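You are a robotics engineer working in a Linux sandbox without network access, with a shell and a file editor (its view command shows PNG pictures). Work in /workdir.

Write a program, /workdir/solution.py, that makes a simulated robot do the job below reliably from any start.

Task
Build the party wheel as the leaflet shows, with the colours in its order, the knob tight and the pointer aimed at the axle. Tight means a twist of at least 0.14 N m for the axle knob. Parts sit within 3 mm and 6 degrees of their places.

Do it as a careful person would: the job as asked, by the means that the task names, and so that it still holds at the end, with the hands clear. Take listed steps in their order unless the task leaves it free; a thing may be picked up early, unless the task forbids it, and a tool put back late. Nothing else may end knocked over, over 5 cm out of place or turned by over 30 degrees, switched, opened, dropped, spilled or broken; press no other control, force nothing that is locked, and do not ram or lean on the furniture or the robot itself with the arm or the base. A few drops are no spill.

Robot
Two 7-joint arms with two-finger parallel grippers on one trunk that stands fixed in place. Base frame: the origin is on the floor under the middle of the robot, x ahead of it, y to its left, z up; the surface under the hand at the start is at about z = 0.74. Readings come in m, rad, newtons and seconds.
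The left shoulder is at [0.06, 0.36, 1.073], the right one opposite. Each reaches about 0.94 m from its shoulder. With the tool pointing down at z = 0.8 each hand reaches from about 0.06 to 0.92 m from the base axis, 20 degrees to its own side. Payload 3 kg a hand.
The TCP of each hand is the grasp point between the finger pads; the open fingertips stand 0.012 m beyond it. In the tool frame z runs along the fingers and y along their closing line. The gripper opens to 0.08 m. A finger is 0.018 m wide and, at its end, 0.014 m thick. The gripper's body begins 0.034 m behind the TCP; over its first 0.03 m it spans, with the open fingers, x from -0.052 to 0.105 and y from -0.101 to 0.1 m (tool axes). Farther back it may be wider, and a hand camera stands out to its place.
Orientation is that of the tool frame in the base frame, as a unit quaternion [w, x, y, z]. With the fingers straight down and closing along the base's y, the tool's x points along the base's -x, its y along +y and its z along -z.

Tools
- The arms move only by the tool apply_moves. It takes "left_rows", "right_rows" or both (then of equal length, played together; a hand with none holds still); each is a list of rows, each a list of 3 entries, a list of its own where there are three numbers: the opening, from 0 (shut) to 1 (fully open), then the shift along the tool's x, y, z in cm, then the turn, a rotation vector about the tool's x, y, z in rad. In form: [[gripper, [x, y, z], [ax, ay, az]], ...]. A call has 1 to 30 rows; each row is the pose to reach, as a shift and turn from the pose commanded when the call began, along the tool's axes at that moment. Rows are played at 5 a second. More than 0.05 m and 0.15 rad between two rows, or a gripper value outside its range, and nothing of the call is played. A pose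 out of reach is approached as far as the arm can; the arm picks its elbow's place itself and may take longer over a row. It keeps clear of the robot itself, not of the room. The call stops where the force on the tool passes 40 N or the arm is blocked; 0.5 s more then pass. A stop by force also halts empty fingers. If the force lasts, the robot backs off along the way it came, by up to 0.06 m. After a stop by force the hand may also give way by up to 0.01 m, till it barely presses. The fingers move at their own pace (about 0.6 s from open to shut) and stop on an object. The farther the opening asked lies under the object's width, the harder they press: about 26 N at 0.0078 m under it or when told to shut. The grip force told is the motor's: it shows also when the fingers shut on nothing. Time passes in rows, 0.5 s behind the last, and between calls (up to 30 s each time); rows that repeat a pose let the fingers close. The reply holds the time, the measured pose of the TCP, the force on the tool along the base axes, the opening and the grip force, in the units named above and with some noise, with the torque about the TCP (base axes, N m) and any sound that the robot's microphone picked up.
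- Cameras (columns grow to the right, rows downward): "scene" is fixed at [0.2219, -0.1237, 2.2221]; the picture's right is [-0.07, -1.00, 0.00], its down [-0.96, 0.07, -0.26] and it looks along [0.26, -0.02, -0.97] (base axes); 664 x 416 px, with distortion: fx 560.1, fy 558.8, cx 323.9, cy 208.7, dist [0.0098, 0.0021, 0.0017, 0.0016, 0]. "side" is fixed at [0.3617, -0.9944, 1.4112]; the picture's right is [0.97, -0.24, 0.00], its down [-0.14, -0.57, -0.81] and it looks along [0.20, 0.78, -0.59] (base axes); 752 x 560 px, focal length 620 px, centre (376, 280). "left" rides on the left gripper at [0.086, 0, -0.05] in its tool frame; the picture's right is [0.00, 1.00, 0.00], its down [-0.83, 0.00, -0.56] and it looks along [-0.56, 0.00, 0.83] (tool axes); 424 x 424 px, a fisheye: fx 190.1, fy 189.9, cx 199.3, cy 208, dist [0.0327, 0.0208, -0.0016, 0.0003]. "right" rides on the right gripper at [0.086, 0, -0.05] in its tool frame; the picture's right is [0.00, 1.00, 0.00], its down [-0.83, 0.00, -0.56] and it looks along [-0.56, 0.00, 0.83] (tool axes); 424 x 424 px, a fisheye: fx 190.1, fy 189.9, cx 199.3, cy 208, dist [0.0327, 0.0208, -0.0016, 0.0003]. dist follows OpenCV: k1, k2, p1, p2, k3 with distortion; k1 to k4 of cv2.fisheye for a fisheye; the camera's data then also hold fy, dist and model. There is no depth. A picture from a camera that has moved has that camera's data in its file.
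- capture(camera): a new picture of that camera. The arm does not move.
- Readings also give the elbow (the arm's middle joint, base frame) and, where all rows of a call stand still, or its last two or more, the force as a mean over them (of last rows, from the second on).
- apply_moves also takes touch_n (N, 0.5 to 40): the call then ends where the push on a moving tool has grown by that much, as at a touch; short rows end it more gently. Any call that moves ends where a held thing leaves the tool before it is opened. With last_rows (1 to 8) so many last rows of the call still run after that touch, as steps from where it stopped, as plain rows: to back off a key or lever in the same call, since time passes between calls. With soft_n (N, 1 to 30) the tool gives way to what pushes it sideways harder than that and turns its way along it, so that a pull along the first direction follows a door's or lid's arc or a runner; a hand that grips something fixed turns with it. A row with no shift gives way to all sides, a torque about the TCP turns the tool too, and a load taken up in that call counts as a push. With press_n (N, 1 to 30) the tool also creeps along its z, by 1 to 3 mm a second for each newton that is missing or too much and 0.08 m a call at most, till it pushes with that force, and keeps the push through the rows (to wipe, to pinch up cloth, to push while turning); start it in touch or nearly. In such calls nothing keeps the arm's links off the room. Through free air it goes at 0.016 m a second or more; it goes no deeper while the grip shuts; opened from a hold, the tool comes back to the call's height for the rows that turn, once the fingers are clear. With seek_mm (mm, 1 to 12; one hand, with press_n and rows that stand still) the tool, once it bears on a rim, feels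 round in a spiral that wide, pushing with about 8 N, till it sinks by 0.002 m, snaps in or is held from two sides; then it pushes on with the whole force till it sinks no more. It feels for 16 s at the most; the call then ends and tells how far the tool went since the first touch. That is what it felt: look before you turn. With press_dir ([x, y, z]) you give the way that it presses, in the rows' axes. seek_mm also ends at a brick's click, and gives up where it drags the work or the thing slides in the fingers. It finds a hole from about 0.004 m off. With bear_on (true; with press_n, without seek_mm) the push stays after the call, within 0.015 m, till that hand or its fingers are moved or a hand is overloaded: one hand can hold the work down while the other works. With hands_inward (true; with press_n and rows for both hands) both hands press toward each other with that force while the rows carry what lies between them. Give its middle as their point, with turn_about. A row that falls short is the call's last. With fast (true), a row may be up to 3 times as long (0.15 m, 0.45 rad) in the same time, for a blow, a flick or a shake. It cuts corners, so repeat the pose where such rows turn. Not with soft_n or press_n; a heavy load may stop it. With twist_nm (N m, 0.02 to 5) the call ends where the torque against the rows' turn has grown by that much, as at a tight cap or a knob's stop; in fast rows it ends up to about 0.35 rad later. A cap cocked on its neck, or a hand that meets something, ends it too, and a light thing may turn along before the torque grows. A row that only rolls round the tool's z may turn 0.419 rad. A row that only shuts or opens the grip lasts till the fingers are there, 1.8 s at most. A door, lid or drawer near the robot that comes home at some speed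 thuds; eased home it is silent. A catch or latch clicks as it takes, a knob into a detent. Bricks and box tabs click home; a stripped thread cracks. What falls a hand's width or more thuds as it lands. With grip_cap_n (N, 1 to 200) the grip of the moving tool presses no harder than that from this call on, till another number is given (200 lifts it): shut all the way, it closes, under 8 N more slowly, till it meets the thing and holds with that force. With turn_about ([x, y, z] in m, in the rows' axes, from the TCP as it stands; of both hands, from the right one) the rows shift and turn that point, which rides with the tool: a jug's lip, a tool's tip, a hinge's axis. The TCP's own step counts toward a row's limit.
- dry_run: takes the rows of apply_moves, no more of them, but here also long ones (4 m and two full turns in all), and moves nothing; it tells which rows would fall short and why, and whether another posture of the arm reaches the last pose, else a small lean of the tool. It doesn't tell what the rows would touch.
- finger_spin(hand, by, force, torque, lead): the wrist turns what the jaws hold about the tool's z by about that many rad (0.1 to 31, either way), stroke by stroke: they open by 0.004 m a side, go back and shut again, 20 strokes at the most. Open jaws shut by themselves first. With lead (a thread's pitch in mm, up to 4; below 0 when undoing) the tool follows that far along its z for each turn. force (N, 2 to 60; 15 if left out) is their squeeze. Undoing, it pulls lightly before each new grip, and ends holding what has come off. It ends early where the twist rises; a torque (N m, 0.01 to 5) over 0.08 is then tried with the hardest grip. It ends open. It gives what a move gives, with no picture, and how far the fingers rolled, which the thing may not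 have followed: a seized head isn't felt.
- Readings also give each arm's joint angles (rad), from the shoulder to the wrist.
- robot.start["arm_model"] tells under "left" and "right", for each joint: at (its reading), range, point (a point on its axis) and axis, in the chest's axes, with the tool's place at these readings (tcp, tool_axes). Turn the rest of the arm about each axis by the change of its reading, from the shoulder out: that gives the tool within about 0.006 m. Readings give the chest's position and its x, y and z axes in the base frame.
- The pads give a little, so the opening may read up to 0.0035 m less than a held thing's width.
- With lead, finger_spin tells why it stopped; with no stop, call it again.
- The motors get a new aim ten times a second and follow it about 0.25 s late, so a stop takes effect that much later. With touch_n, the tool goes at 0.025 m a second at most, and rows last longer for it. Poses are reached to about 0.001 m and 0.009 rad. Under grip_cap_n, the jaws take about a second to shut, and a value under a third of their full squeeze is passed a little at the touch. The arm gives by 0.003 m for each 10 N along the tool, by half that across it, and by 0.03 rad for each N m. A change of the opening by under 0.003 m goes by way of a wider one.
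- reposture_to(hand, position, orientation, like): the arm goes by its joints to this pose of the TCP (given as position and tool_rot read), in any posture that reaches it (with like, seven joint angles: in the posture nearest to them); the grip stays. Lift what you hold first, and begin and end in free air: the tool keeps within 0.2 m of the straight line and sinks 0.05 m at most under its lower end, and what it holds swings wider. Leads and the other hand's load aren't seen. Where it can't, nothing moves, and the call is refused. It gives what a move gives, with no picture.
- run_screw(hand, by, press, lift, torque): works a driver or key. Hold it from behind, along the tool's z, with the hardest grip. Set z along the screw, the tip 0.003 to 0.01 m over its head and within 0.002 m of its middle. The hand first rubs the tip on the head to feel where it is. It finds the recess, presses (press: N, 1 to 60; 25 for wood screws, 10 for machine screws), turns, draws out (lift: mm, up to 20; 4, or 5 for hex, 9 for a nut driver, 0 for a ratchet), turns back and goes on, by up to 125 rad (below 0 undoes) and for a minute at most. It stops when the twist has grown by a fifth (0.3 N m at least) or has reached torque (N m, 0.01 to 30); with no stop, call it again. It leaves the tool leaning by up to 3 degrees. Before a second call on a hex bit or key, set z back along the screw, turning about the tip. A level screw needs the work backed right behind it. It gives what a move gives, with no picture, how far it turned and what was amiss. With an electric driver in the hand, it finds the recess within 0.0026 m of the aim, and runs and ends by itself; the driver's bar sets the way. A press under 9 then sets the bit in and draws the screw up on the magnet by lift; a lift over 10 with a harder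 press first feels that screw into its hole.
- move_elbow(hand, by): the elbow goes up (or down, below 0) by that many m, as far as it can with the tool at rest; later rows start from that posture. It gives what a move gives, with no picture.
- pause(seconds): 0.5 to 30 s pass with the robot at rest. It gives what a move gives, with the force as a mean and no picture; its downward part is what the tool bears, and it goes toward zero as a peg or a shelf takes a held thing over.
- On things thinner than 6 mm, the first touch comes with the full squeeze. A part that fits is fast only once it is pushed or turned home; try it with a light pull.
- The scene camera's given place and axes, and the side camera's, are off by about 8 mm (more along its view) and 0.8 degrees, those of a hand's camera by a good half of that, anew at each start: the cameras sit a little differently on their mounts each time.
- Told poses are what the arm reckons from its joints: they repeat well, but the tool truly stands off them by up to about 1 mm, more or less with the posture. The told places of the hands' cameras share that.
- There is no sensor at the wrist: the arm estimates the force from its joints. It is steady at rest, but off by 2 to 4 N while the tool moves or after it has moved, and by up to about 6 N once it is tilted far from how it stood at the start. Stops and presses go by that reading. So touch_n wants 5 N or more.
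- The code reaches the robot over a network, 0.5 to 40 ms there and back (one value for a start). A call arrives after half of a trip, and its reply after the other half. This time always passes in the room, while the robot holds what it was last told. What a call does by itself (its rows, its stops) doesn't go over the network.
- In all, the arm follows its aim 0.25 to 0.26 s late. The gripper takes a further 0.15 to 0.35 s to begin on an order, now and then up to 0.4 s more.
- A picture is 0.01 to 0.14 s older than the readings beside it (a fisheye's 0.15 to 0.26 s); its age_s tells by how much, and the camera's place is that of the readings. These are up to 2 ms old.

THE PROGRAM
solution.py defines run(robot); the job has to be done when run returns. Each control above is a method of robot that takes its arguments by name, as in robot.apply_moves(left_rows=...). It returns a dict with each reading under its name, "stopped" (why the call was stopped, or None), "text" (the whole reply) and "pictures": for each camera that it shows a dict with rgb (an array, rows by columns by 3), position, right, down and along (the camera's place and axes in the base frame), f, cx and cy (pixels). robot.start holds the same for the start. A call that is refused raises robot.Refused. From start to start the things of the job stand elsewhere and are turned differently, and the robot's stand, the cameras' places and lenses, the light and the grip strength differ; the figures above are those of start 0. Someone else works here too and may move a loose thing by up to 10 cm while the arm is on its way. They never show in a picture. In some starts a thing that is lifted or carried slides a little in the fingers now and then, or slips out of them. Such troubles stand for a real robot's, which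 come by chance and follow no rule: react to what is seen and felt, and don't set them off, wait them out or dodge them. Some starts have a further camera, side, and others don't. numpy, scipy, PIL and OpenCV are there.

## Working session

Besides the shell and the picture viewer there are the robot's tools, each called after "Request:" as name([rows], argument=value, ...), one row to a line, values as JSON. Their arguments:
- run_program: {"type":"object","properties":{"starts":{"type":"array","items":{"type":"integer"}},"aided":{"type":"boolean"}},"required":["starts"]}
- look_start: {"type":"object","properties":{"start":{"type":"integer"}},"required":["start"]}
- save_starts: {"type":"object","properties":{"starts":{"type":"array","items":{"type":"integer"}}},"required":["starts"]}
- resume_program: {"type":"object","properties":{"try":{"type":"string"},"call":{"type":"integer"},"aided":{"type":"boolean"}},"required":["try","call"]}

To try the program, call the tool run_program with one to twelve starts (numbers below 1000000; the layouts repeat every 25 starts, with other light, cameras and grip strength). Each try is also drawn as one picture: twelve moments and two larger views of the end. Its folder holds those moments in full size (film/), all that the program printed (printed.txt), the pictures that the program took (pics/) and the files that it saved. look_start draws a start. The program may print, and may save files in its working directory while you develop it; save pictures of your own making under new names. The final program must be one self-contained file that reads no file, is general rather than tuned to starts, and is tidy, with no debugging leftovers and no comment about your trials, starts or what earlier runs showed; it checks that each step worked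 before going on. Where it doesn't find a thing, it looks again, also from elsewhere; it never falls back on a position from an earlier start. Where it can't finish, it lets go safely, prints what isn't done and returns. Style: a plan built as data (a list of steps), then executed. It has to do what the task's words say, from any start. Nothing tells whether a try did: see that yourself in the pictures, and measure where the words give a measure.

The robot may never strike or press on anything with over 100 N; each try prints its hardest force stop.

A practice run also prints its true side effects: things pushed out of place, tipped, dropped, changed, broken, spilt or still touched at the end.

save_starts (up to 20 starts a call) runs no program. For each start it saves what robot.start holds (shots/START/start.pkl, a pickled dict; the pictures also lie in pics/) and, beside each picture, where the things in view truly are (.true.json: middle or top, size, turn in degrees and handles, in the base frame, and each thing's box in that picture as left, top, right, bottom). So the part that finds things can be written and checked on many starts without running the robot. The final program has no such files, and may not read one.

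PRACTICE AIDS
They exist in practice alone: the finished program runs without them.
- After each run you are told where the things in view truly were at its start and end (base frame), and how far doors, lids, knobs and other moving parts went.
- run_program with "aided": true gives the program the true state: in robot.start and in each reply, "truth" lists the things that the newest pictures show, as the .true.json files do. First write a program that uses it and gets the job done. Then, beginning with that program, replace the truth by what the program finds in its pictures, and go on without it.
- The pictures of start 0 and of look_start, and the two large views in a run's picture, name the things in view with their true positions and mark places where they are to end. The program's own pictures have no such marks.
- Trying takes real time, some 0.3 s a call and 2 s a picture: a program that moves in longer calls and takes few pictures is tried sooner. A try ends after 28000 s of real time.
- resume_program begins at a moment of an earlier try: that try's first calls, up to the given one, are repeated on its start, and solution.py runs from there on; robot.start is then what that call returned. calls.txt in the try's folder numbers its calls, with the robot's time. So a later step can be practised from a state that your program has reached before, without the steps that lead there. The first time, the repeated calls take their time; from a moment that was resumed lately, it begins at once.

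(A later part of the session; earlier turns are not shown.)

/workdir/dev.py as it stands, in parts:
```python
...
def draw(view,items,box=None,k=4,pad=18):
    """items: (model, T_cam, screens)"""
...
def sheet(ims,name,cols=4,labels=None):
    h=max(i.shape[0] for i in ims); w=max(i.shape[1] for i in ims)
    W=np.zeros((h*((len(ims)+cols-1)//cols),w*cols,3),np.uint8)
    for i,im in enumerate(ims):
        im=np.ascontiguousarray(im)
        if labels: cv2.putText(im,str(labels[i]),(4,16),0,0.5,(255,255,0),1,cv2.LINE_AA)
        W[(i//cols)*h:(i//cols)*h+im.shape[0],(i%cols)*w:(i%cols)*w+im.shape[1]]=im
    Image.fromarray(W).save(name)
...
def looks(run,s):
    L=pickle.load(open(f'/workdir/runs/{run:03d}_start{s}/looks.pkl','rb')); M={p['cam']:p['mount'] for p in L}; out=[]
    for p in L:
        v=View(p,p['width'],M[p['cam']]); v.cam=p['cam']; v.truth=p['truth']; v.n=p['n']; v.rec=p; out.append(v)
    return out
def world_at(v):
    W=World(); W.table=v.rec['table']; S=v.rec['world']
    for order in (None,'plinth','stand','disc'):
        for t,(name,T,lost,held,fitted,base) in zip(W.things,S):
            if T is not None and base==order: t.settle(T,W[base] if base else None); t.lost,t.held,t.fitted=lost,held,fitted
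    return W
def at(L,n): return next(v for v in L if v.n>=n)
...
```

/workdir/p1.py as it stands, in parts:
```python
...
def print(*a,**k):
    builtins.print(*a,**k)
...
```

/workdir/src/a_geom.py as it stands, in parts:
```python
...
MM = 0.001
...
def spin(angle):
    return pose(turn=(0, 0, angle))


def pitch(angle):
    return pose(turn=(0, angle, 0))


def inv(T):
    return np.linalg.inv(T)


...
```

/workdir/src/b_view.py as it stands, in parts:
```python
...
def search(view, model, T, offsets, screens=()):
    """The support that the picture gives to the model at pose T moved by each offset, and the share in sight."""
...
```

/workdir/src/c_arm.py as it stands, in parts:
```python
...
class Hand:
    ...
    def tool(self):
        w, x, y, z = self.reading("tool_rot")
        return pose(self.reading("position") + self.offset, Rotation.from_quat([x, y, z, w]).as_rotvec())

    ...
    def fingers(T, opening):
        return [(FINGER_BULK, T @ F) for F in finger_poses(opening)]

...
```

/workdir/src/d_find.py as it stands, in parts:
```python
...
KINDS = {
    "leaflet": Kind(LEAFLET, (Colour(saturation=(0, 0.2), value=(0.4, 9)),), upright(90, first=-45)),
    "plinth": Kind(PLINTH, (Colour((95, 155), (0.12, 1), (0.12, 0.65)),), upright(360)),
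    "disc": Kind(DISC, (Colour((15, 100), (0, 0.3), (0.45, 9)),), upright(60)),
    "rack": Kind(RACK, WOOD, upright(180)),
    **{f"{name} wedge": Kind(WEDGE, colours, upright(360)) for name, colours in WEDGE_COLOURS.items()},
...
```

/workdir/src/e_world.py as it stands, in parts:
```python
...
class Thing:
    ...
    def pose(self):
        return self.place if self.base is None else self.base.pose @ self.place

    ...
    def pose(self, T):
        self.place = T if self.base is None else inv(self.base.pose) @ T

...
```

```bash
cd /workdir && cat > q2.py <<'EOF'
from dev import *
import sys
run,s=int(sys.argv[1]),int(sys.argv[2]); L=looks(run,s); ims=[]; lab=[]
box=eval(sys.argv[3])
for n in sys.argv[4:]:
    v=at(L,int(n)); W=world_at(v); C=inv(v.camera)
    items=[]
    h=v.rec['held']
    if h and h[1]==v.cam: items.append((KINDS[h[0]].model,C@v.tool@inv(h[2]),()))
    else: items=[(t.model,C@t.pose,()) for t in W.things if t.place is not None and not t.lost and not t.held]
    ims.append(draw(v,items,box=box,k=420)); lab.append(v.n)
sheet(ims,'v/a.png',3,lab)
EOF
OMP_NUM_THREADS=1 python q2.py 19 110 "(130,180,140)" 163 169 171 179 190 201
```

```text
(no output)
```

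View /workdir/v/a.png

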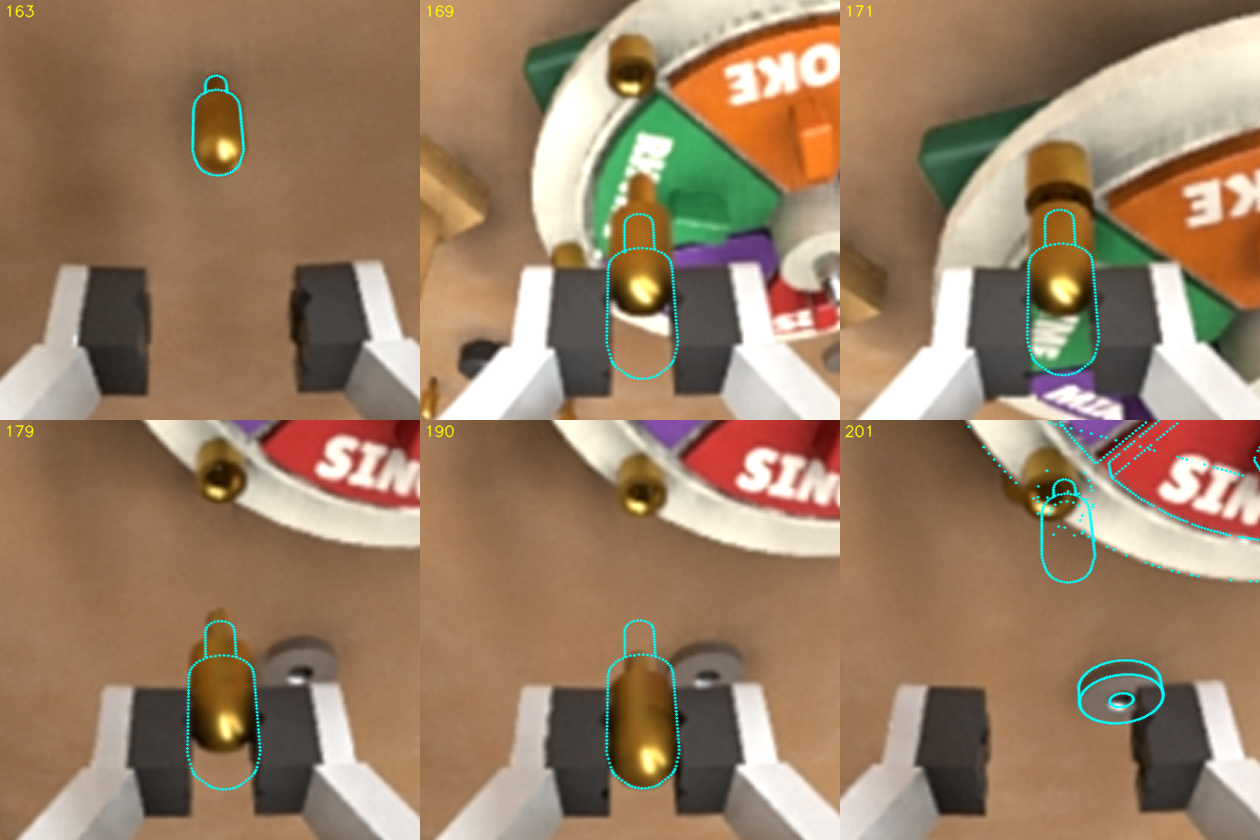

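```bash
cd /workdir && grep -E "CHOOSE|hold|SITS|insert|PRINT|seek|finger_spin|ready" runs/019_start101/detail.txt | cut -c1-150 | sed 's/{.press_n.*}//' ; grep -E "hold" runs/019_start110/detail.txt | cut -c1-150 | head -16
```

```text
[22 30s] ready ['blue', 'orange', 'green', 'purple', 'red', 'yellow'] [('left', array([ 6.4, -5.2,  4.8]), [0.03, -0.19, 0.22]), ('right', array([5.1,
[22 30s] CHOOSE ring right at [748.3 -82.3] lean 0 roll 8 cost 0.1 slack 0.056 
[30 74s]   hold [-0.1  0.  -0.6] [-0.   0.2 -0. ] err[ 0.2 -0.2  0.6] tilt 0
[32 76s]   hold [ 0.1 -0.  -0. ] [-0.   0.2 -0. ] err[0.5 0.2 0.8] tilt 0
[34 83s]   insert True
[37 85s]   SITS ring True 0.62 [ 0.3 -0.   0. ] err[0.4 0.5 0. ] tilt 0
[37 85s] CHOOSE disc right at [497.3 116.5] lean 0 roll 49 cost 0.1 slack 0.152 
[50 108s]   hold [-0.4  0.1  0.1] [0.  0.3 0. ] err[ 0.6 -0.   0.6] tilt 0
[52 110s]   hold [-0.1  0.  -0. ] [0.  0.1 0. ] err[0.5 0.8 0.3] tilt 0
[56 120s]   insert True
[59 122s]   SITS disc True 0.52 [-0. -0.  0.] err[0.2 0.  0. ] tilt 0
[59 122s] CHOOSE yellow wedge right at [ 480.2 -408.8] lean 0 roll 172 cost 0.7 slack 0.367 
[67 136s]   hold [-0.1  0.  -0.3] [-0.   0.  -0.4] err[ 0.1 -0.5  0.3] tilt 1
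[69 138s]   hold [ 0.8 -0.2 -0.4] [0.  0.3 0.2] err[ 0.9 -0.9  1.3] tilt 1
[73 144s]   insert True
[76 146s]   SITS yellow wedge True 0.58 [-0.5  1.1  0. ] err[ 0.3 -0.7 -0.1] tilt 0
[76 146s] CHOOSE red wedge right at [ 649.6 -399.7] lean 0 roll 82 cost 0.1 slack 0.206 
[84 159s]   hold [-0.1 -0.1  0.2] [0.  0.8 0. ] err[-0.3 -0.7  0.1] tilt 0
[86 161s]   hold [ 0.3 -0.  -0. ] [ 0.  -0.3  0.1] err[ 0.  -0.7  0.3] tilt 1
[88 164s]   insert True
[91 167s]   SITS red wedge True 0.61 [0.6 0.9 0. ] err[ 0.  -1.6 -0.1] tilt 0
[91 167s] CHOOSE orange wedge right at [ 554.9 -537.4] lean 0 roll 179 cost 0.9 slack 0.271 
[99 182s]   hold [ 0.1 -0.1 -0.9] [ 0.   1.3 -0.3] err[ 0.1 -0.5  0.6] tilt 1
[101 184s]   hold [ 0.3 -0.  -0.1] [-0.   0.4 -0.1] err[ 0.5 -0.1 -0. ] tilt 1
[103 188s]   insert True
[106 191s]   SITS orange wedge True 0.62 [0.4 0.9 0. ] err[-0.6 -0.7 -0.1] tilt 0
[106 191s] CHOOSE blue wedge right at [ 712.3 -497.6] lean 0 roll 121 cost 0.2 slack 0.133 
[114 205s]   hold [-0.2  0.  -0.5] [ 0.   0.9 -0.1] err[-0.1  0.2 -0.1] tilt 0
[116 207s]   hold [ 0.5  0.  -0.4] [-0.   0.1 -0.1] err[-0.2 -0.6  0.4] tilt 1
[118 211s]   insert True
[121 214s]   SITS blue wedge True 0.49 [0.4 0.6 0. ] err[-0.9  0.6 -0.1] tilt 0
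[121 214s] CHOOSE green wedge right at [ 686.1 -603.2] lean 0 roll -75 cost 0.6 slack 0.126 
[129 232s]   hold [-0.3 -0.2 -0.5] [-0.   0.8 -0.6] err[ 0.  -0.3  0.6] tilt 1
[131 234s]   hold [ 0.2 -0.  -0.1] [-0.   0.3 -0.2] err[-0.1 -0.4  0.1] tilt 1
[133 237s]   insert True
[136 240s]   SITS green wedge True 0.63 [-0.1 -0.8  0. ] err[ 0.2 -0.7 -0.1] tilt 0
[136 240s] CHOOSE purple wedge right at [ 656.5 -724.5] lean 0 roll 57 cost 0.2 slack 0.101 
[144 254s]   hold [ 0.6 -0.2 -0.5] [-0.   0.4 -0.2] err[0.3 0.  0.6] tilt 0
[146 256s]   hold [ 0.4 -0.1 -0.3] [ 0.  -0.2  0.2] err[ 0.3 -0.4  0.9] tilt 0
[151 273s]      r 2  [ 506.  -198.7   58.5]
[152 274s]   insert True
[155 276s]   SITS purple wedge True 0.47 [-0.7  0.1  0. ] err[ 1.5 -0.1 -0.1] tilt 0
[155 276s] CHOOSE peg right at [ 634.2 -188.7] lean 0 roll 13 cost 0.0 slack 0.199 
[163 290s]   hold [-0.7 -0.4 -0.2] [-0.   0.2  0. ] err[ 1.7  1.4 -0.5] tilt 0
[165 292s]   hold [ 0.2 -0.  -0.1] [0.  0.3 0. ] err[ 0.9  1.9 -0.3] tilt 0
[167 295s]   insert True
[170 298s]   SITS peg True 0.52 [-0.3 -0.1  0. ] err[0.6 0.1 0.9] tilt 0
[170 298s] CHOOSE peg right at [ 737.3 -214.2] lean 0 roll 48 cost 0.1 slack 0.106 
[178 311s]   hold [-1.8 -0.3 -0.6] [-0.   0.3 -0. ] err[1.5 1.2 0.2] tilt 0
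[180 313s]   hold [ 0.3 -0.1 -0.1] [ 0.   0.4 -0. ] err[ 1.2  0.7 -0.5] tilt 1
[184 318s]   insert True
[187 321s]   SITS peg True 0.66 [-0.4  0.   0. ] err[ 0.8 -0.4  0.9] tilt 0
[187 321s] CHOOSE peg right at [ 836.5 -120.1] lean 25 roll 148 cost 1.4 slack 0.046 
[195 338s]   hold [-0.  -0.2 -0. ] [ 0.   0.2 -0. ] err[ 0.8  0.6 -0.1] tilt 0
[197 340s]   hold [ 0.1 -0.1  0.1] [-0.  -0.1  0. ] err[ 0.8 -0.2 -0.5] tilt 0
[200 345s]   insert True
[203 347s]   SITS peg False 0.42 [-0.3 -3.7  0. ] err[ 0.4 -0.7  0.9] tilt 0
[203 347s] PRINT pegs into the rim: the peg does not sit right
[204 349s] CHOOSE peg right at [ 473.4 -101.7] lean 0 roll 50 cost 0.1 slack 0.315 
[212 360s]   hold [ 0.5 -0.4  0.3] [ 0.  -0.1  0. ] err[-0.2 -5.2  0. ] tilt 0
[214 362s]   hold [-0.6 -0.1  0.1] [ 0.  -0.4 -0. ] err[ 0.4 -4.7  0.5] tilt 0
[217 381s]      r 2  [ 390.2 -136.8   62.
[218 382s]   insert True
[221 384s]   SITS peg True 0.54 [-0.2  0.6  0. ] err[0.4 0.5 0.9] tilt 0
[222 389s] CHOOSE peg left at [700.8 158.8] lean 0 roll 43 cost 0.1 slack 0.127 
[230 401s]   hold [0.6 0.  0.1] [ 0.   0.2 -0. ] err[-1.8 -2.4  0. ] tilt 1
[232 403s]   hold [-0.7 -0.3  0.1] [ 0.  -0.1  0. ] err[-2.8 -3.3  0.5] tilt 0
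[236 408s]   insert True
[239 411s]   SITS peg True 0.41 [ 0.5 -0.3  0. ] err[-2.4 -1.9  0.9] tilt 0
[239 411s] CHOOSE peg left at [702.  233.6] lean 0 roll 49 cost 0.1 slack 0.145 
[247 425s]   hold [-0.5 -0.2 -0.3] [0.  0.3 0. ] err[-2.5 -2.8  0. ] tilt 1
[249 427s]   hold [-0.2  0.   0. ] [ 0. -0.  0.] err[-2.6 -2.6  0. ] tilt 0
[252 444s]      l 2  [ 444.  -286.4   60.
[253 445s]   insert True
[256 447s]   SITS peg True 0.57 [-0.  -0.2  0. ] err[-2.3 -0.9 -0.1] tilt 0
[256 447s] CHOOSE peg left at [855.5 188.9] lean 15 roll 153 cost 1.5 slack 0.028 
[264 462s]   hold [-0.4 -0.2 -0.4] [ 0.   0.2 -0. ] err[-3.5 -1.2 -0.5] tilt 0
[266 464s]   hold [ 0.1 -0.  -0.1] [ 0.   0.1 -0. ] err[-3.2 -1.4 -0.2] tilt 1
[269 470s]   insert True
[272 472s]   SITS peg True 0.56 [-0.1 -0.1  0. ] err[-1.7 -0.3  0.9] tilt 0
[273 479s] CHOOSE washer right at [ 796.9 -211.1] lean 0 roll 49 cost 0.2 slack 0.046 
[281 492s]   hold [-0.  -0.1 -0.7] [0.  0.3 0. ] err[ 0.   0.1 -0. ] tilt 1
[283 494s]   hold [ 0.2  0.  -0.2] [-0.   0.1 -0. ] err[0.8 0.3 0.5] tilt 0
[285 498s]   insert True
[288 500s]   SITS washer True 0.42 [ 0.8 -0.2  0. ] err[-0.1  0.7  0. ] tilt 0
[288 500s] CHOOSE knob right at [ 622.8 -280.3] lean 0 roll 7 cost 0.1 slack 0.227 
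[296 514s]   hold [-0.1 -0.1 -0.8] [ 0.  -0.3  0. ] 
[298 516s]   hold [ 0.1 -0.1 -0.2] [ 0.  -0.1 -0. ] 
[303 526s]      r 2  [ 460.7 -192.7   96
[304 527s]   insert True
[305 593s]      r finger_spin {'by': 25, 'lead': 1.0, 'torque': 0.22} [ 460.1 -192.9   95.5] F [ 0.9  0.6 -0.7] w 44.6 q [-73 -49 104 143  71  52 100]
[306 658s]      r finger_spin {'by': 25, 'lead': 1.0, 'torque': 0.22} [ 459.9 -193.3   95.3] F [ 0.6 -1.2 -1.1] w 44.6 q [-73 -49 103 143  71  52 101]
[307 696s]      r finger_spin {'by': 25, 'lead': 1.0, 'torque': 0.22} [ 460.1 -192.7   95.9] F [ 0.3  0.3 -0.6] w 43.9 q [-86 -25 116 146  47  33 -53]
[308 711s]      r finger_spin {'by': 25, 'lead': 1.0, 'torque': 0.22} [ 460.1 -192.6   96. ] F [ 0.4  0.2 -1.2] w 44.6 q [-83 -30 112 145  53  36 -31]
[311 713s]   SITS knob True 0.49 [ 1.6 -0.   0. ] 
[311 713s] CHOOSE post right at [ 766.2 -356.7] lean 0 roll 1 cost 0.1 slack 0.097 
[319 729s]   hold [ 0.1  0.1 -0.5] [-0.   0.5 -0.2] 
[321 731s]   hold [-0.5 -0.1 -0. ] [-0.  -0.8 -0.2] 
[324 736s]   insert True
[327 739s]   SITS post True 0.31 [0.8 0.1 0. ] 
[327 739s] CHOOSE pointer right at [ 883.  -528.2] lean -26 roll 41 cost 3.7 slack 0.012 RELAY
[338 763s] CHOOSE pointer right at [ 540. -420.] lean 0 roll -38 cost 0.1 slack 0.308 
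[346 782s]   hold [-0.1 -0.  -0.4] [ 0.  -0.4 -0.1] 
[348 784s]   hold [ 0.  -0.  -0.1] [ 0.  -0.1 -0.1] 
[351 789s]   insert True
[354 791s]   SITS pointer True 0.60 [-0.4  0.7  0. ] 
[354 791s] PRINT The party wheel is built.
[356 798s] PRINT cpu 76
[30 71s]   hold [ 0.3  0.1 -0.6] [-0.   0.4 -0. ] err[-0.   0.3  0.7] tilt 0
[32 73s]   hold [ 0.2 -0.  -0.1] [0.  0.1 0. ] err[0.4 0.5 0.3] tilt 0
[53 113s]   hold [-0.1 -0.  -1. ] [-0.  -0.1 -0. ] err[-0.5  0.  -0. ] tilt 0
[55 115s]   hold [-0. -0. -0.] [ 0. -0. -0.] err[-0.4 -0.5  0.1] tilt 1
[71 143s]   hold [ 0.5 -0.1 -1.2] [-0.   1.1 -0.4] err[0.6 0.4 0.6] tilt 1
[73 146s]   hold [ 0.5  0.  -0.3] [-0.   0.2 -0. ] err[ 0.1 -0.1  1.1] tilt 1
[86 165s]   hold [ 0.2 -0.2 -0.6] [ 0.   0.6 -0.4] err[ 0.6 -0.7  0.8] tilt 0
[88 167s]   hold [ 0.3  0.1 -0.1] [-0.  -0.1 -0.1] err[-0.2  0.1  0.3] tilt 1
[103 190s]   hold [ 0.7  0.1 -1.1] [0.  1.4 0. ] err[-0.1 -0.3  1.1] tilt 0
[105 192s]   hold [ 0.5  0.1 -0.5] [ 0.  -0.3  0. ] err[-0.5 -0.7  1.5] tilt 1
[118 214s]   hold [ 0.7  0.1 -0.7] [0.  0.9 0. ] err[0.8 0.1 0.8] tilt 0
[120 217s]   hold [ 0.4  0.  -0.4] [0.  0.  0.2] err[-0.1 -0.3  0.4] tilt 1
[135 237s]   hold [-0.2 -0.   0.4] [ 0.  -1.1 -0.1] err[ 1.1 -0.3  1.1] tilt 3
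[137 239s]   hold [-0.1  0.   0.1] [-0.  -0.7  0.1] err[ 0.5 -0.8  0.2] tilt 2
[152 262s]   hold [-0.6 -0.1 -0.8] [-0.1 -0.4  0.3] err[ 0.6 -0.7 -0.6] tilt 1
[154 265s]   hold [ 0.7 -0.3 -0.3] [-0.  -0.6  0. ] err[-0.4 -0.3  0.3] tilt 0
```

```bash
cd /workdir && grep -E "^\[(158|159|160|161|162|174|175|176|177|191|192|193|194|226|227|228|229) " runs/019_start101/detail.txt | cut -c1-110; grep -E "^\[(201|202|203|204|205|206|207|208|209|210) " runs/019_start110/detail.txt | cut -c1-150
cat > q3.py <<'EOF'
from dev import *
import sys
def coarse_hold(view,kind,T,pitches=np.radians(np.arange(-20,21,4))):
    frame = pose(view.tool[:3, 3]) @ spin(np.arctan2(-view.tool[0, 1], view.tool[1, 1]))
    O=np.array(list(itertools.product(np.arange(-7,7.1,1),[0],np.arange(-16,6.1,0.7))))*MM
    res=[]
    for a in pitches:
        S=frame@pitch(a)@inv(frame)@T
        s,share=search(view,kind.model,S,O@frame[:3,:3].T,view.fingers())
        res.append(s)
    return O,pitches,np.array(res)
if __name__=='__main__':
  for run,s in ((19,110),(19,101)):
    for v in looks(run,s):
        h=v.rec['held']
        if h and h[1]==v.cam:
            kind=KINDS[h[0]]; T=v.tool@inv(h[2]); O,P,R=coarse_hold(v,kind,T)
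            i,j=np.unravel_index(R.argmax(),R.shape); z0=np.linalg.norm(O,axis=1)<1.3*MM
            pen=(O[:,0]/(10*MM))**2*0.1+np.abs(O[:,2])/(10*MM)*0.02+(P[:,None]/0.3)**2*0.05
            k,l=np.unravel_index((R-pen).argmax(),R.shape)
            print(s,v.n,h[0],'nominal %.2f best %.2f'%(R[len(P)//2][z0].max(),R.max()),O[j]*1e3,np.degrees(P[i]).round(),'| %.2f'%R[k,l],O[l]*1e3,np.degrees(P[k]).round())
EOF
OMP_NUM_THREADS=1 python q3.py
```

```text
[158 283s]      r 2  [ 636.2 -188.2   62.7] F [-0.3 -1.2  1.1] w 25.7 q [-15  39  32 113 -33  37   8] 
[159 285s]      r 8 {'touch_n': 10} [ 635.8 -187.5   27.2] F [-0.2 -1.3  1.3] w 25.7 q [-12  43  28 112 -36  3
[160 286s]      r 1  [ 635.9 -188.    27.1] F [ 0.7 -0.9 -0.3] w 10.9 q [-13  43  28 112 -36  34  10] 
[161 287s]      r 4  [ 635.7 -188.2   76.8] F [ 0.4 -0.2 -0.8] w 10.9 q [-15  37  32 114 -32  38   7] 
[162 290s]      r 6  [ 544.7 -157.9  129.4] F [-1.1  0.5  0.3] w 10.9 q [-28  24  49 131 -31  37 -24] 
[174 305s]      r 8 {'touch_n': 10} [ 739.2 -214.2   27.9] F [ 0.8 -0.7  0. ] w 25.7 q [-14  56  32  88 -37  4
[175 306s]      r 1  [ 739.2 -214.2   27.8] F [ 0.8 -0.8 -0.1] w 10.9 q [-14  56  32  88 -37  47 -28] 
[176 308s]      r 4  [ 739.4 -213.6   76.9] F [ 0.7  0.1 -0.2] w 10.9 q [-15  51  34  90 -34  50 -29] 
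[177 311s]      r 10  [ 375.4 -228.3  128.4] F [ 1.6 -0.1 -0.6] w 10.9 q [-28 -15  59 166  31  25 -66] 
[191 332s]      r 7 {'touch_n': 10} [ 839.1 -119.4   30. ] F [0.1 0.1 0.3] w 25.7 q [-136  -74  141   65   36 
[192 333s]      r 1  [ 839.1 -119.4   30. ] F [ 0.2 -0.1  0.2] w 10.6 q [-136  -74  141   65   36   32 -157] 
[193 334s]      r 4  [ 839.6 -119.7   79.4] F [ 0.6  0.  -0.9] w 10.6 q [-134  -69  139   69   35   35 -157] 
[194 338s]      r 17  [ 473.2 -101.2  131.6] F [-0.1  0.1  0.9] w 10.6 q [-71 -53 106 125  37  63 -72] 
[226 396s]      l 8 {'touch_n': 10} [701.9 157.7  26.8] F [ 0.6 -1.4 -0.3] w 26.1 q [ 12  47   6  96  -7  37 -
[227 397s]      l 1  [701.9 157.8  26.8] F [-0.3 -0.1  0. ] w 10.9 q [ 12  47   6  96  -7  37 -38] 
[228 398s]      l 4  [701.  158.7  76.8] F [-0.5 -1.7  1. ] w 10.9 q [ 11  41   7  98  -7  41 -39] 
[229 401s]      l 9  [ 477.6 -103.   129.1] F [-1.2  0.  -0.2] w 10.9 q [ 29  30  20 110 -15  43 -43] 
[201 347s]   look right plinth s-1.00 d0.8/-0.3 err[-0.2 -0.3  0. ] tilt 0; disc s0.34 d0.9/-4.2 err[ 0.6 -0.3  0. ] tilt 0
[201 347s]   SITS peg False 0.16 [ 0.1 -5.9  0. ] err[ -7.1 -15.   47.8] tilt 90
[201 347s] PRINT pegs into the rim: the peg does not sit right
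[202 349s]      r 4  [579.5 -81.  161.8] F [ 0.3  1.1 -3.1] w 25.8 q [  0  23  29 118 -15  42 -53] 
[202 349s] CHOOSE peg right at [580.9 -90. ] lean 0 roll 30 cost 0.1 slack 0.217 
[203 354s]      r 6  [580.9 -89.9 115. ] F [-0.5  0.4 -2.9] w 25.8 q [  7  27  21 119 -15  37 -20] 
[204 354s]   look right peg s0.23 d8.4/0.0 err[-11.3 -22.4  47.8] tilt 90
[204 354s] CHOOSE peg right at [576.7 -97.4] lean 0 roll 31 cost 0.2 slack 0.224 
[205 359s]      r 2  [577.1 -97.6 114.6] F [ 0.4  0.8 -1.2] w 25.8 q [  6  26  21 121 -15  36 -21] 
[206 359s]   look right peg s0.37 d5.0/0.0 err[-13.8 -26.8  47.8] tilt 90
[207 361s]      r 2  [ 574.  -101.6   99.6] F [ 0.2  0.5 -2.5] w 25.8 q [  6  27  20 121 -16  34 -20] 
[208 363s]      r 8 {'touch_n': 10} [ 574.5 -101.2   64.4] F [-0.1  0.4 -1.7] w 25.8 q [  8  31  18 120 -18  31 -19] 
[209 364s]      r 1  [ 574.5 -101.2   64.3] F [ 0.   0.5 -2. ] w 0.0 q [  8  31  18 120 -18  31 -19] 
[210 365s]      r 1  [ 574.5 -101.2   64.4] F [ 0.5  0.8 -1.7] w 25.8 q [  8  31  18 120 -18  31 -19] 
[210 365s] PRINT pegs into the rim: the fingers did not close on the peg as they should
110 30 ring nominal 0.62 best 0.62 [ 1.   0.  -0.6] 0.0 | 0.62 [1.  0.  0.1] 0.0
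110 32 ring nominal 0.63 best 0.63 [ 1.   0.  -0.6] 0.0 | 0.63 [ 1.   0.  -0.6] 0.0
110 53 disc nominal 0.60 best 0.60 [0.  0.  0.8] 0.0 | 0.60 [0.  0.  0.8] 0.0
110 55 disc nominal 0.61 best 0.61 [0.  0.  0.1] 0.0 | 0.61 [0.  0.  0.1] 0.0
110 71 orange wedge nominal 0.62 best 0.63 [-2.   0.   2.9] -4.0 | 0.63 [-1.   0.   2.2] 0.0
110 73 orange wedge nominal 0.61 best 0.61 [-2.   0.   1.5] -4.0 | 0.61 [ 0.   0.  -0.6] 4.0
110 86 yellow wedge nominal 0.58 best 0.58 [-1.   0.   1.5] -4.0 | 0.58 [-1.   0.   1.5] -4.0
110 88 yellow wedge nominal 0.54 best 0.55 [-5.   0.   4.3] -16.0 | 0.54 [-1.   0.   0.8] 0.0
110 103 blue wedge nominal 0.61 best 0.63 [-1.   0.   1.5] -4.0 | 0.63 [-1.   0.   1.5] -4.0
110 105 blue wedge nominal 0.56 best 0.58 [-5.   0.   2.2] -8.0 | 0.57 [-1.   0.   0.8] -4.0
110 118 red wedge nominal 0.53 best 0.53 [-1.   0.   2.2] 4.0 | 0.53 [-1.   0.   0.1] 0.0
110 120 red wedge nominal 0.47 best 0.47 [-1.   0.   0.1] 0.0 | 0.47 [-1.   0.   0.1] 0.0
110 135 green wedge nominal 0.56 best 0.60 [-1.   0.   0.1] -4.0 | 0.60 [-1.   0.   0.1] -4.0
110 137 green wedge nominal 0.51 best 0.56 [-1.   0.   0.8] -4.0 | 0.56 [-1.   0.   0.8] -4.0
110 152 purple wedge nominal 0.51 best 0.51 [1.  0.  0.1] 0.0 | 0.51 [1.  0.  0.1] 0.0
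110 154 purple wedge nominal 0.48 best 0.48 [-1.   0.   0.1] 0.0 | 0.48 [-1.   0.   0.1] 0.0
110 169 peg nominal 0.20 best 0.52 [  0.    0.  -12.5] -4.0 | 0.52 [  0.    0.  -12.5] -4.0
110 171 peg nominal 0.27 best 0.41 [-5.  0. -9.] 12.0 | 0.40 [-4.   0.  -9.7] 12.0
110 179 peg nominal 0.13 best 0.42 [ 5.   0.  -9.7] -4.0 | 0.42 [ 3.   0.  -7.6] -4.0
110 181 peg nominal 0.12 best 0.41 [ 5.  0. -9.] -4.0 | 0.41 [ 4.   0.  -8.3] -4.0
110 190 peg nominal 0.17 best 0.40 [ 5.  0. -2.] -12.0 | 0.39 [ 4.   0.  -1.3] -12.0
110 192 peg nominal 0.16 best 0.39 [ 7.   0.  -3.4] -12.0 | 0.37 [ 4.   0.  -1.3] -12.0
101 30 ring nominal 0.54 best 0.54 [1.  0.  0.1] 0.0 | 0.54 [1.  0.  0.1] 0.0
101 32 ring nominal 0.54 best 0.54 [ 1.   0.  -0.6] 0.0 | 0.54 [ 1.   0.  -0.6] 0.0
101 50 disc nominal 0.52 best 0.52 [0.  0.  0.1] 0.0 | 0.52 [0.  0.  0.1] 0.0
101 52 disc nominal 0.51 best 0.51 [0.  0.  0.1] 0.0 | 0.51 [0.  0.  0.1] 0.0
101 67 yellow wedge nominal 0.53 best 0.53 [0.  0.  0.8] 0.0 | 0.53 [0.  0.  0.8] 0.0
101 69 yellow wedge nominal 0.46 best 0.47 [-1.   0.   1.5] 0.0 | 0.47 [-1.   0.   1.5] 0.0
101 84 red wedge nominal 0.56 best 0.56 [ 0.   0.  -0.6] 0.0 | 0.56 [ 0.   0.  -0.6] 0.0
101 86 red wedge nominal 0.44 best 0.44 [ 0.  0. -2.] -4.0 | 0.44 [0.  0.  0.1] 0.0
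101 99 orange wedge nominal 0.59 best 0.59 [1.  0.  0.1] 0.0 | 0.59 [1.  0.  0.1] 0.0
101 101 orange wedge nominal 0.58 best 0.59 [-2.   0.   1.5] -4.0 | 0.58 [0.  0.  0.1] 0.0
101 114 blue wedge nominal 0.50 best 0.52 [-3.  0.  5.] -8.0 | 0.50 [0.  0.  0.8] -4.0
101 116 blue wedge nominal 0.47 best 0.49 [-2.   0.   2.2] -8.0 | 0.49 [-1.   0.   0.8] -4.0
101 129 green wedge nominal 0.54 best 0.56 [0.  0.  0.8] -4.0 | 0.56 [0.  0.  0.8] -4.0
101 131 green wedge nominal 0.50 best 0.54 [-3.   0.   2.9] -8.0 | 0.53 [-1.   0.   0.8] -4.0
101 144 purple wedge nominal 0.49 best 0.49 [0.  0.  0.1] 0.0 | 0.49 [0.  0.  0.1] 0.0
101 146 purple wedge nominal 0.30 best 0.34 [ 0.  0. -2.] -4.0 | 0.34 [ 0.  0. -2.] -4.0
101 163 peg nominal 0.42 best 0.43 [ 5.  0. -2.] 8.0 | 0.42 [0.  0.  0.8] 0.0
101 165 peg nominal 0.34 best 0.37 [ 7.   0.  -3.4] 16.0 | 0.34 [0.  0.  0.1] 0.0
101 178 peg nominal 0.40 best 0.43 [3.  0.  0.1] 0.0 | 0.43 [2.  0.  0.8] 0.0
101 180 peg nominal 0.41 best 0.43 [ 6.   0.  -3.4] 8.0 | 0.41 [1.  0.  0.1] 4.0
101 195 peg nominal 0.27 best 0.28 [-1.   0.  -4.1] -4.0 | 0.28 [-1.   0.  -4.1] -4.0
101 197 peg nominal 0.24 best 0.30 [ -6.    0.  -10.4] -16.0 | 0.27 [-2.  0. -2.] -4.0
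101 212 peg nominal 0.09 best 0.33 [ 7.   0.  -0.6] 4.0 | 0.31 [4.  0.  0.8] -4.0
101 214 peg nominal 0.16 best 0.36 [-1.   0.   3.6] -16.0 | 0.35 [4.  0.  0.8] -8.0
101 230 peg nominal 0.30 best 0.34 [-4.   0.   1.5] -4.0 | 0.33 [-2.   0.   0.8] -4.0
101 232 peg nominal 0.34 best 0.36 [ 2.   0.  -0.6] 4.0 | 0.36 [ 2.   0.  -0.6] 4.0
101 247 peg nominal 0.45 best 0.46 [-3.   0.   2.2] -4.0 | 0.46 [2.  0.  0.1] 4.0
101 249 peg nominal 0.37 best 0.38 [-3.   0.   1.5] -8.0 | 0.38 [1.  0.  0.1] 4.0
101 264 peg nominal 0.31 best 0.33 [-1.   0.   0.8] -4.0 | 0.33 [-1.   0.   0.8] -4.0
101 266 peg nominal 0.28 best 0.32 [-2.   0.   1.5] -4.0 | 0.32 [ 0.   0.  -0.6] -4.0
101 281 washer nominal 0.37 best 0.38 [ 2.   0.  -1.3] 0.0 | 0.37 [ 1.   0.  -0.6] 0.0
101 283 washer nominal 0.32 best 0.33 [ 1.   0.  -1.3] 0.0 | 0.33 [ 1.   0.  -1.3] 0.0
101 296 knob nominal 0.43 best 0.47 [ 3.   0.  -1.3] -4.0 | 0.47 [ 2.   0.  -0.6] -4.0
101 298 knob nominal 0.32 best 0.35 [ 3.  0. -2.] -4.0 | 0.35 [ 2.   0.  -1.3] -4.0
101 319 post nominal 0.45 best 0.45 [1.  0.  0.8] 0.0 | 0.45 [1.  0.  0.8] 0.0
101 321 post nominal 0.39 best 0.41 [-3.   0.   1.5] 0.0 | 0.41 [-1.   0.   1.5] -4.0
101 346 pointer nominal 0.45 best 0.45 [1.  0.  0.1] 0.0 | 0.45 [1.  0.  0.1] 0.0
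101 348 pointer nominal 0.44 best 0.44 [ 1.   0.  -0.6] 0.0 | 0.44 [ 1.   0.  -0.6] 0.0
```

```bash
cd /workdir && grep -h "seek_mm" runs/019_start1*/detail.txt | sed 's/{.press_n.*}//; s/q \[[^]]*\]//' | cut -c1-420; grep -h finger_spin runs/019_start101/detail.txt | sed 's/.*q \[[^]]*\]//'; grep -B3 -A1 "^\[303 " runs/019_start101/detail.txt | cut -c1-130; tail -30 runs/019_start101/printed.txt
```

```text
[151 273s]      r 2  [ 506.  -198.7   58.5] F [2.  0.5 1.5] w 9.2  the right tool went since the first touch: [-0.0038, -0.0013, -0.0036] | stopped in row 2 (right hand): it sank and bears again, or is held from two sides; the commanded pose is now the measured one
[217 381s]      r 2  [ 390.2 -136.8   62. ] F [ 0.5 -0.9  0.1] w 10.9  the right tool went since the first touch: [0.002, -0.0015, -0.0118] | stopped in row 2 (right hand): it sank and bears again, or is held from two sides; the commanded pose is now the measured one
[252 444s]      l 2  [ 444.  -286.4   60.5] F [-1.9  0.3  1.1] w 10.9  the left tool went since the first touch: [0.0022, -0.0025, -0.0004] | stopped in row 2 (left hand): it sank and bears again, or is held from two sides; the commanded pose is now the measured one
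[303 526s]      r 2  [ 460.7 -192.7   96.7] F [-0.3 -0.1 -0.5] w 28.4  the right tool went since the first touch: [-0.0003, -0.0006, 0.0] | stopped in row 2 (right hand): it sank and bears again, or is held from two sides; the commanded pose is now the measured one
[175 312s]      r 2  [ 536.8 -241.7   69.7] F [0.1 2.  4.6] w 10.6  the right tool went since the first touch: [0.0007, -0.0031, -0.0035]
[186 328s]      r 2  [576.6 -87.8  66.5] F [-0.1  1.1  0.5] w 11.0  the right tool went since the first touch: [-0.0011, 0.0007, -0.0047] | stopped in row 2 (right hand): it sank and bears again, or is held from two sides; the commanded pose is now the measured one
[197 344s]      r 2  [579.6 -81.2  63.1] F [-1.5  0.8  0.4] w 11.0  the right tool went since the first touch: [0.0018, 0.0013, -0.0103] | stopped in row 2 (right hand): it sank and bears again, or is held from two sides; the commanded pose is now the measured one
 fingers rolled: 19.024 | strokes: 7
 fingers rolled: 15.708 | strokes: 6
 fingers rolled: 3.211 | strokes: 4 | stopped: the twist at the wrist rose to the torque asked for
 fingers rolled: 0.401 | strokes: 2 | stopped: the twist at the wrist rose to the torque asked for
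[300 518s]      r 2  [ 461.1 -190.9   99.8] F [ 0.  -0.4 -0.5] w 28.4 q [-86 -24 116 147  44  31 -76] 
[301 519s]      r 2  [ 460.2 -192.    99.8] F [ 0.1 -0.3 -0.4] w 28.4 q [-86 -24 116 147  45  31 -76] 
[302 520s]      r 3 {'touch_n': 6} [ 460.5 -192.1   99.3] F [ 0.1 -0.2 -0.2] w 28.4 q [-86 -24 116 147  45  30 -76] stopped in row
[303 526s]      r 2 {'press_n': 6, 'seek_mm': 3, 'press_dir': [-0.007211889515053079, 4.0010482746388916e-05, 0.9999739931862148]}
[304 527s]      r 2 {'touch_n': 6} [ 460.7 -192.7   96.7] F [ 0.2  0.1 -0.3] w 28.4 q [-87 -24 117 147  45  30 -76] stopped in row
[203 347s] pegs into the rim: the peg does not sit right
[354 791s] The party wheel is built.
[356 798s] cpu 76
```

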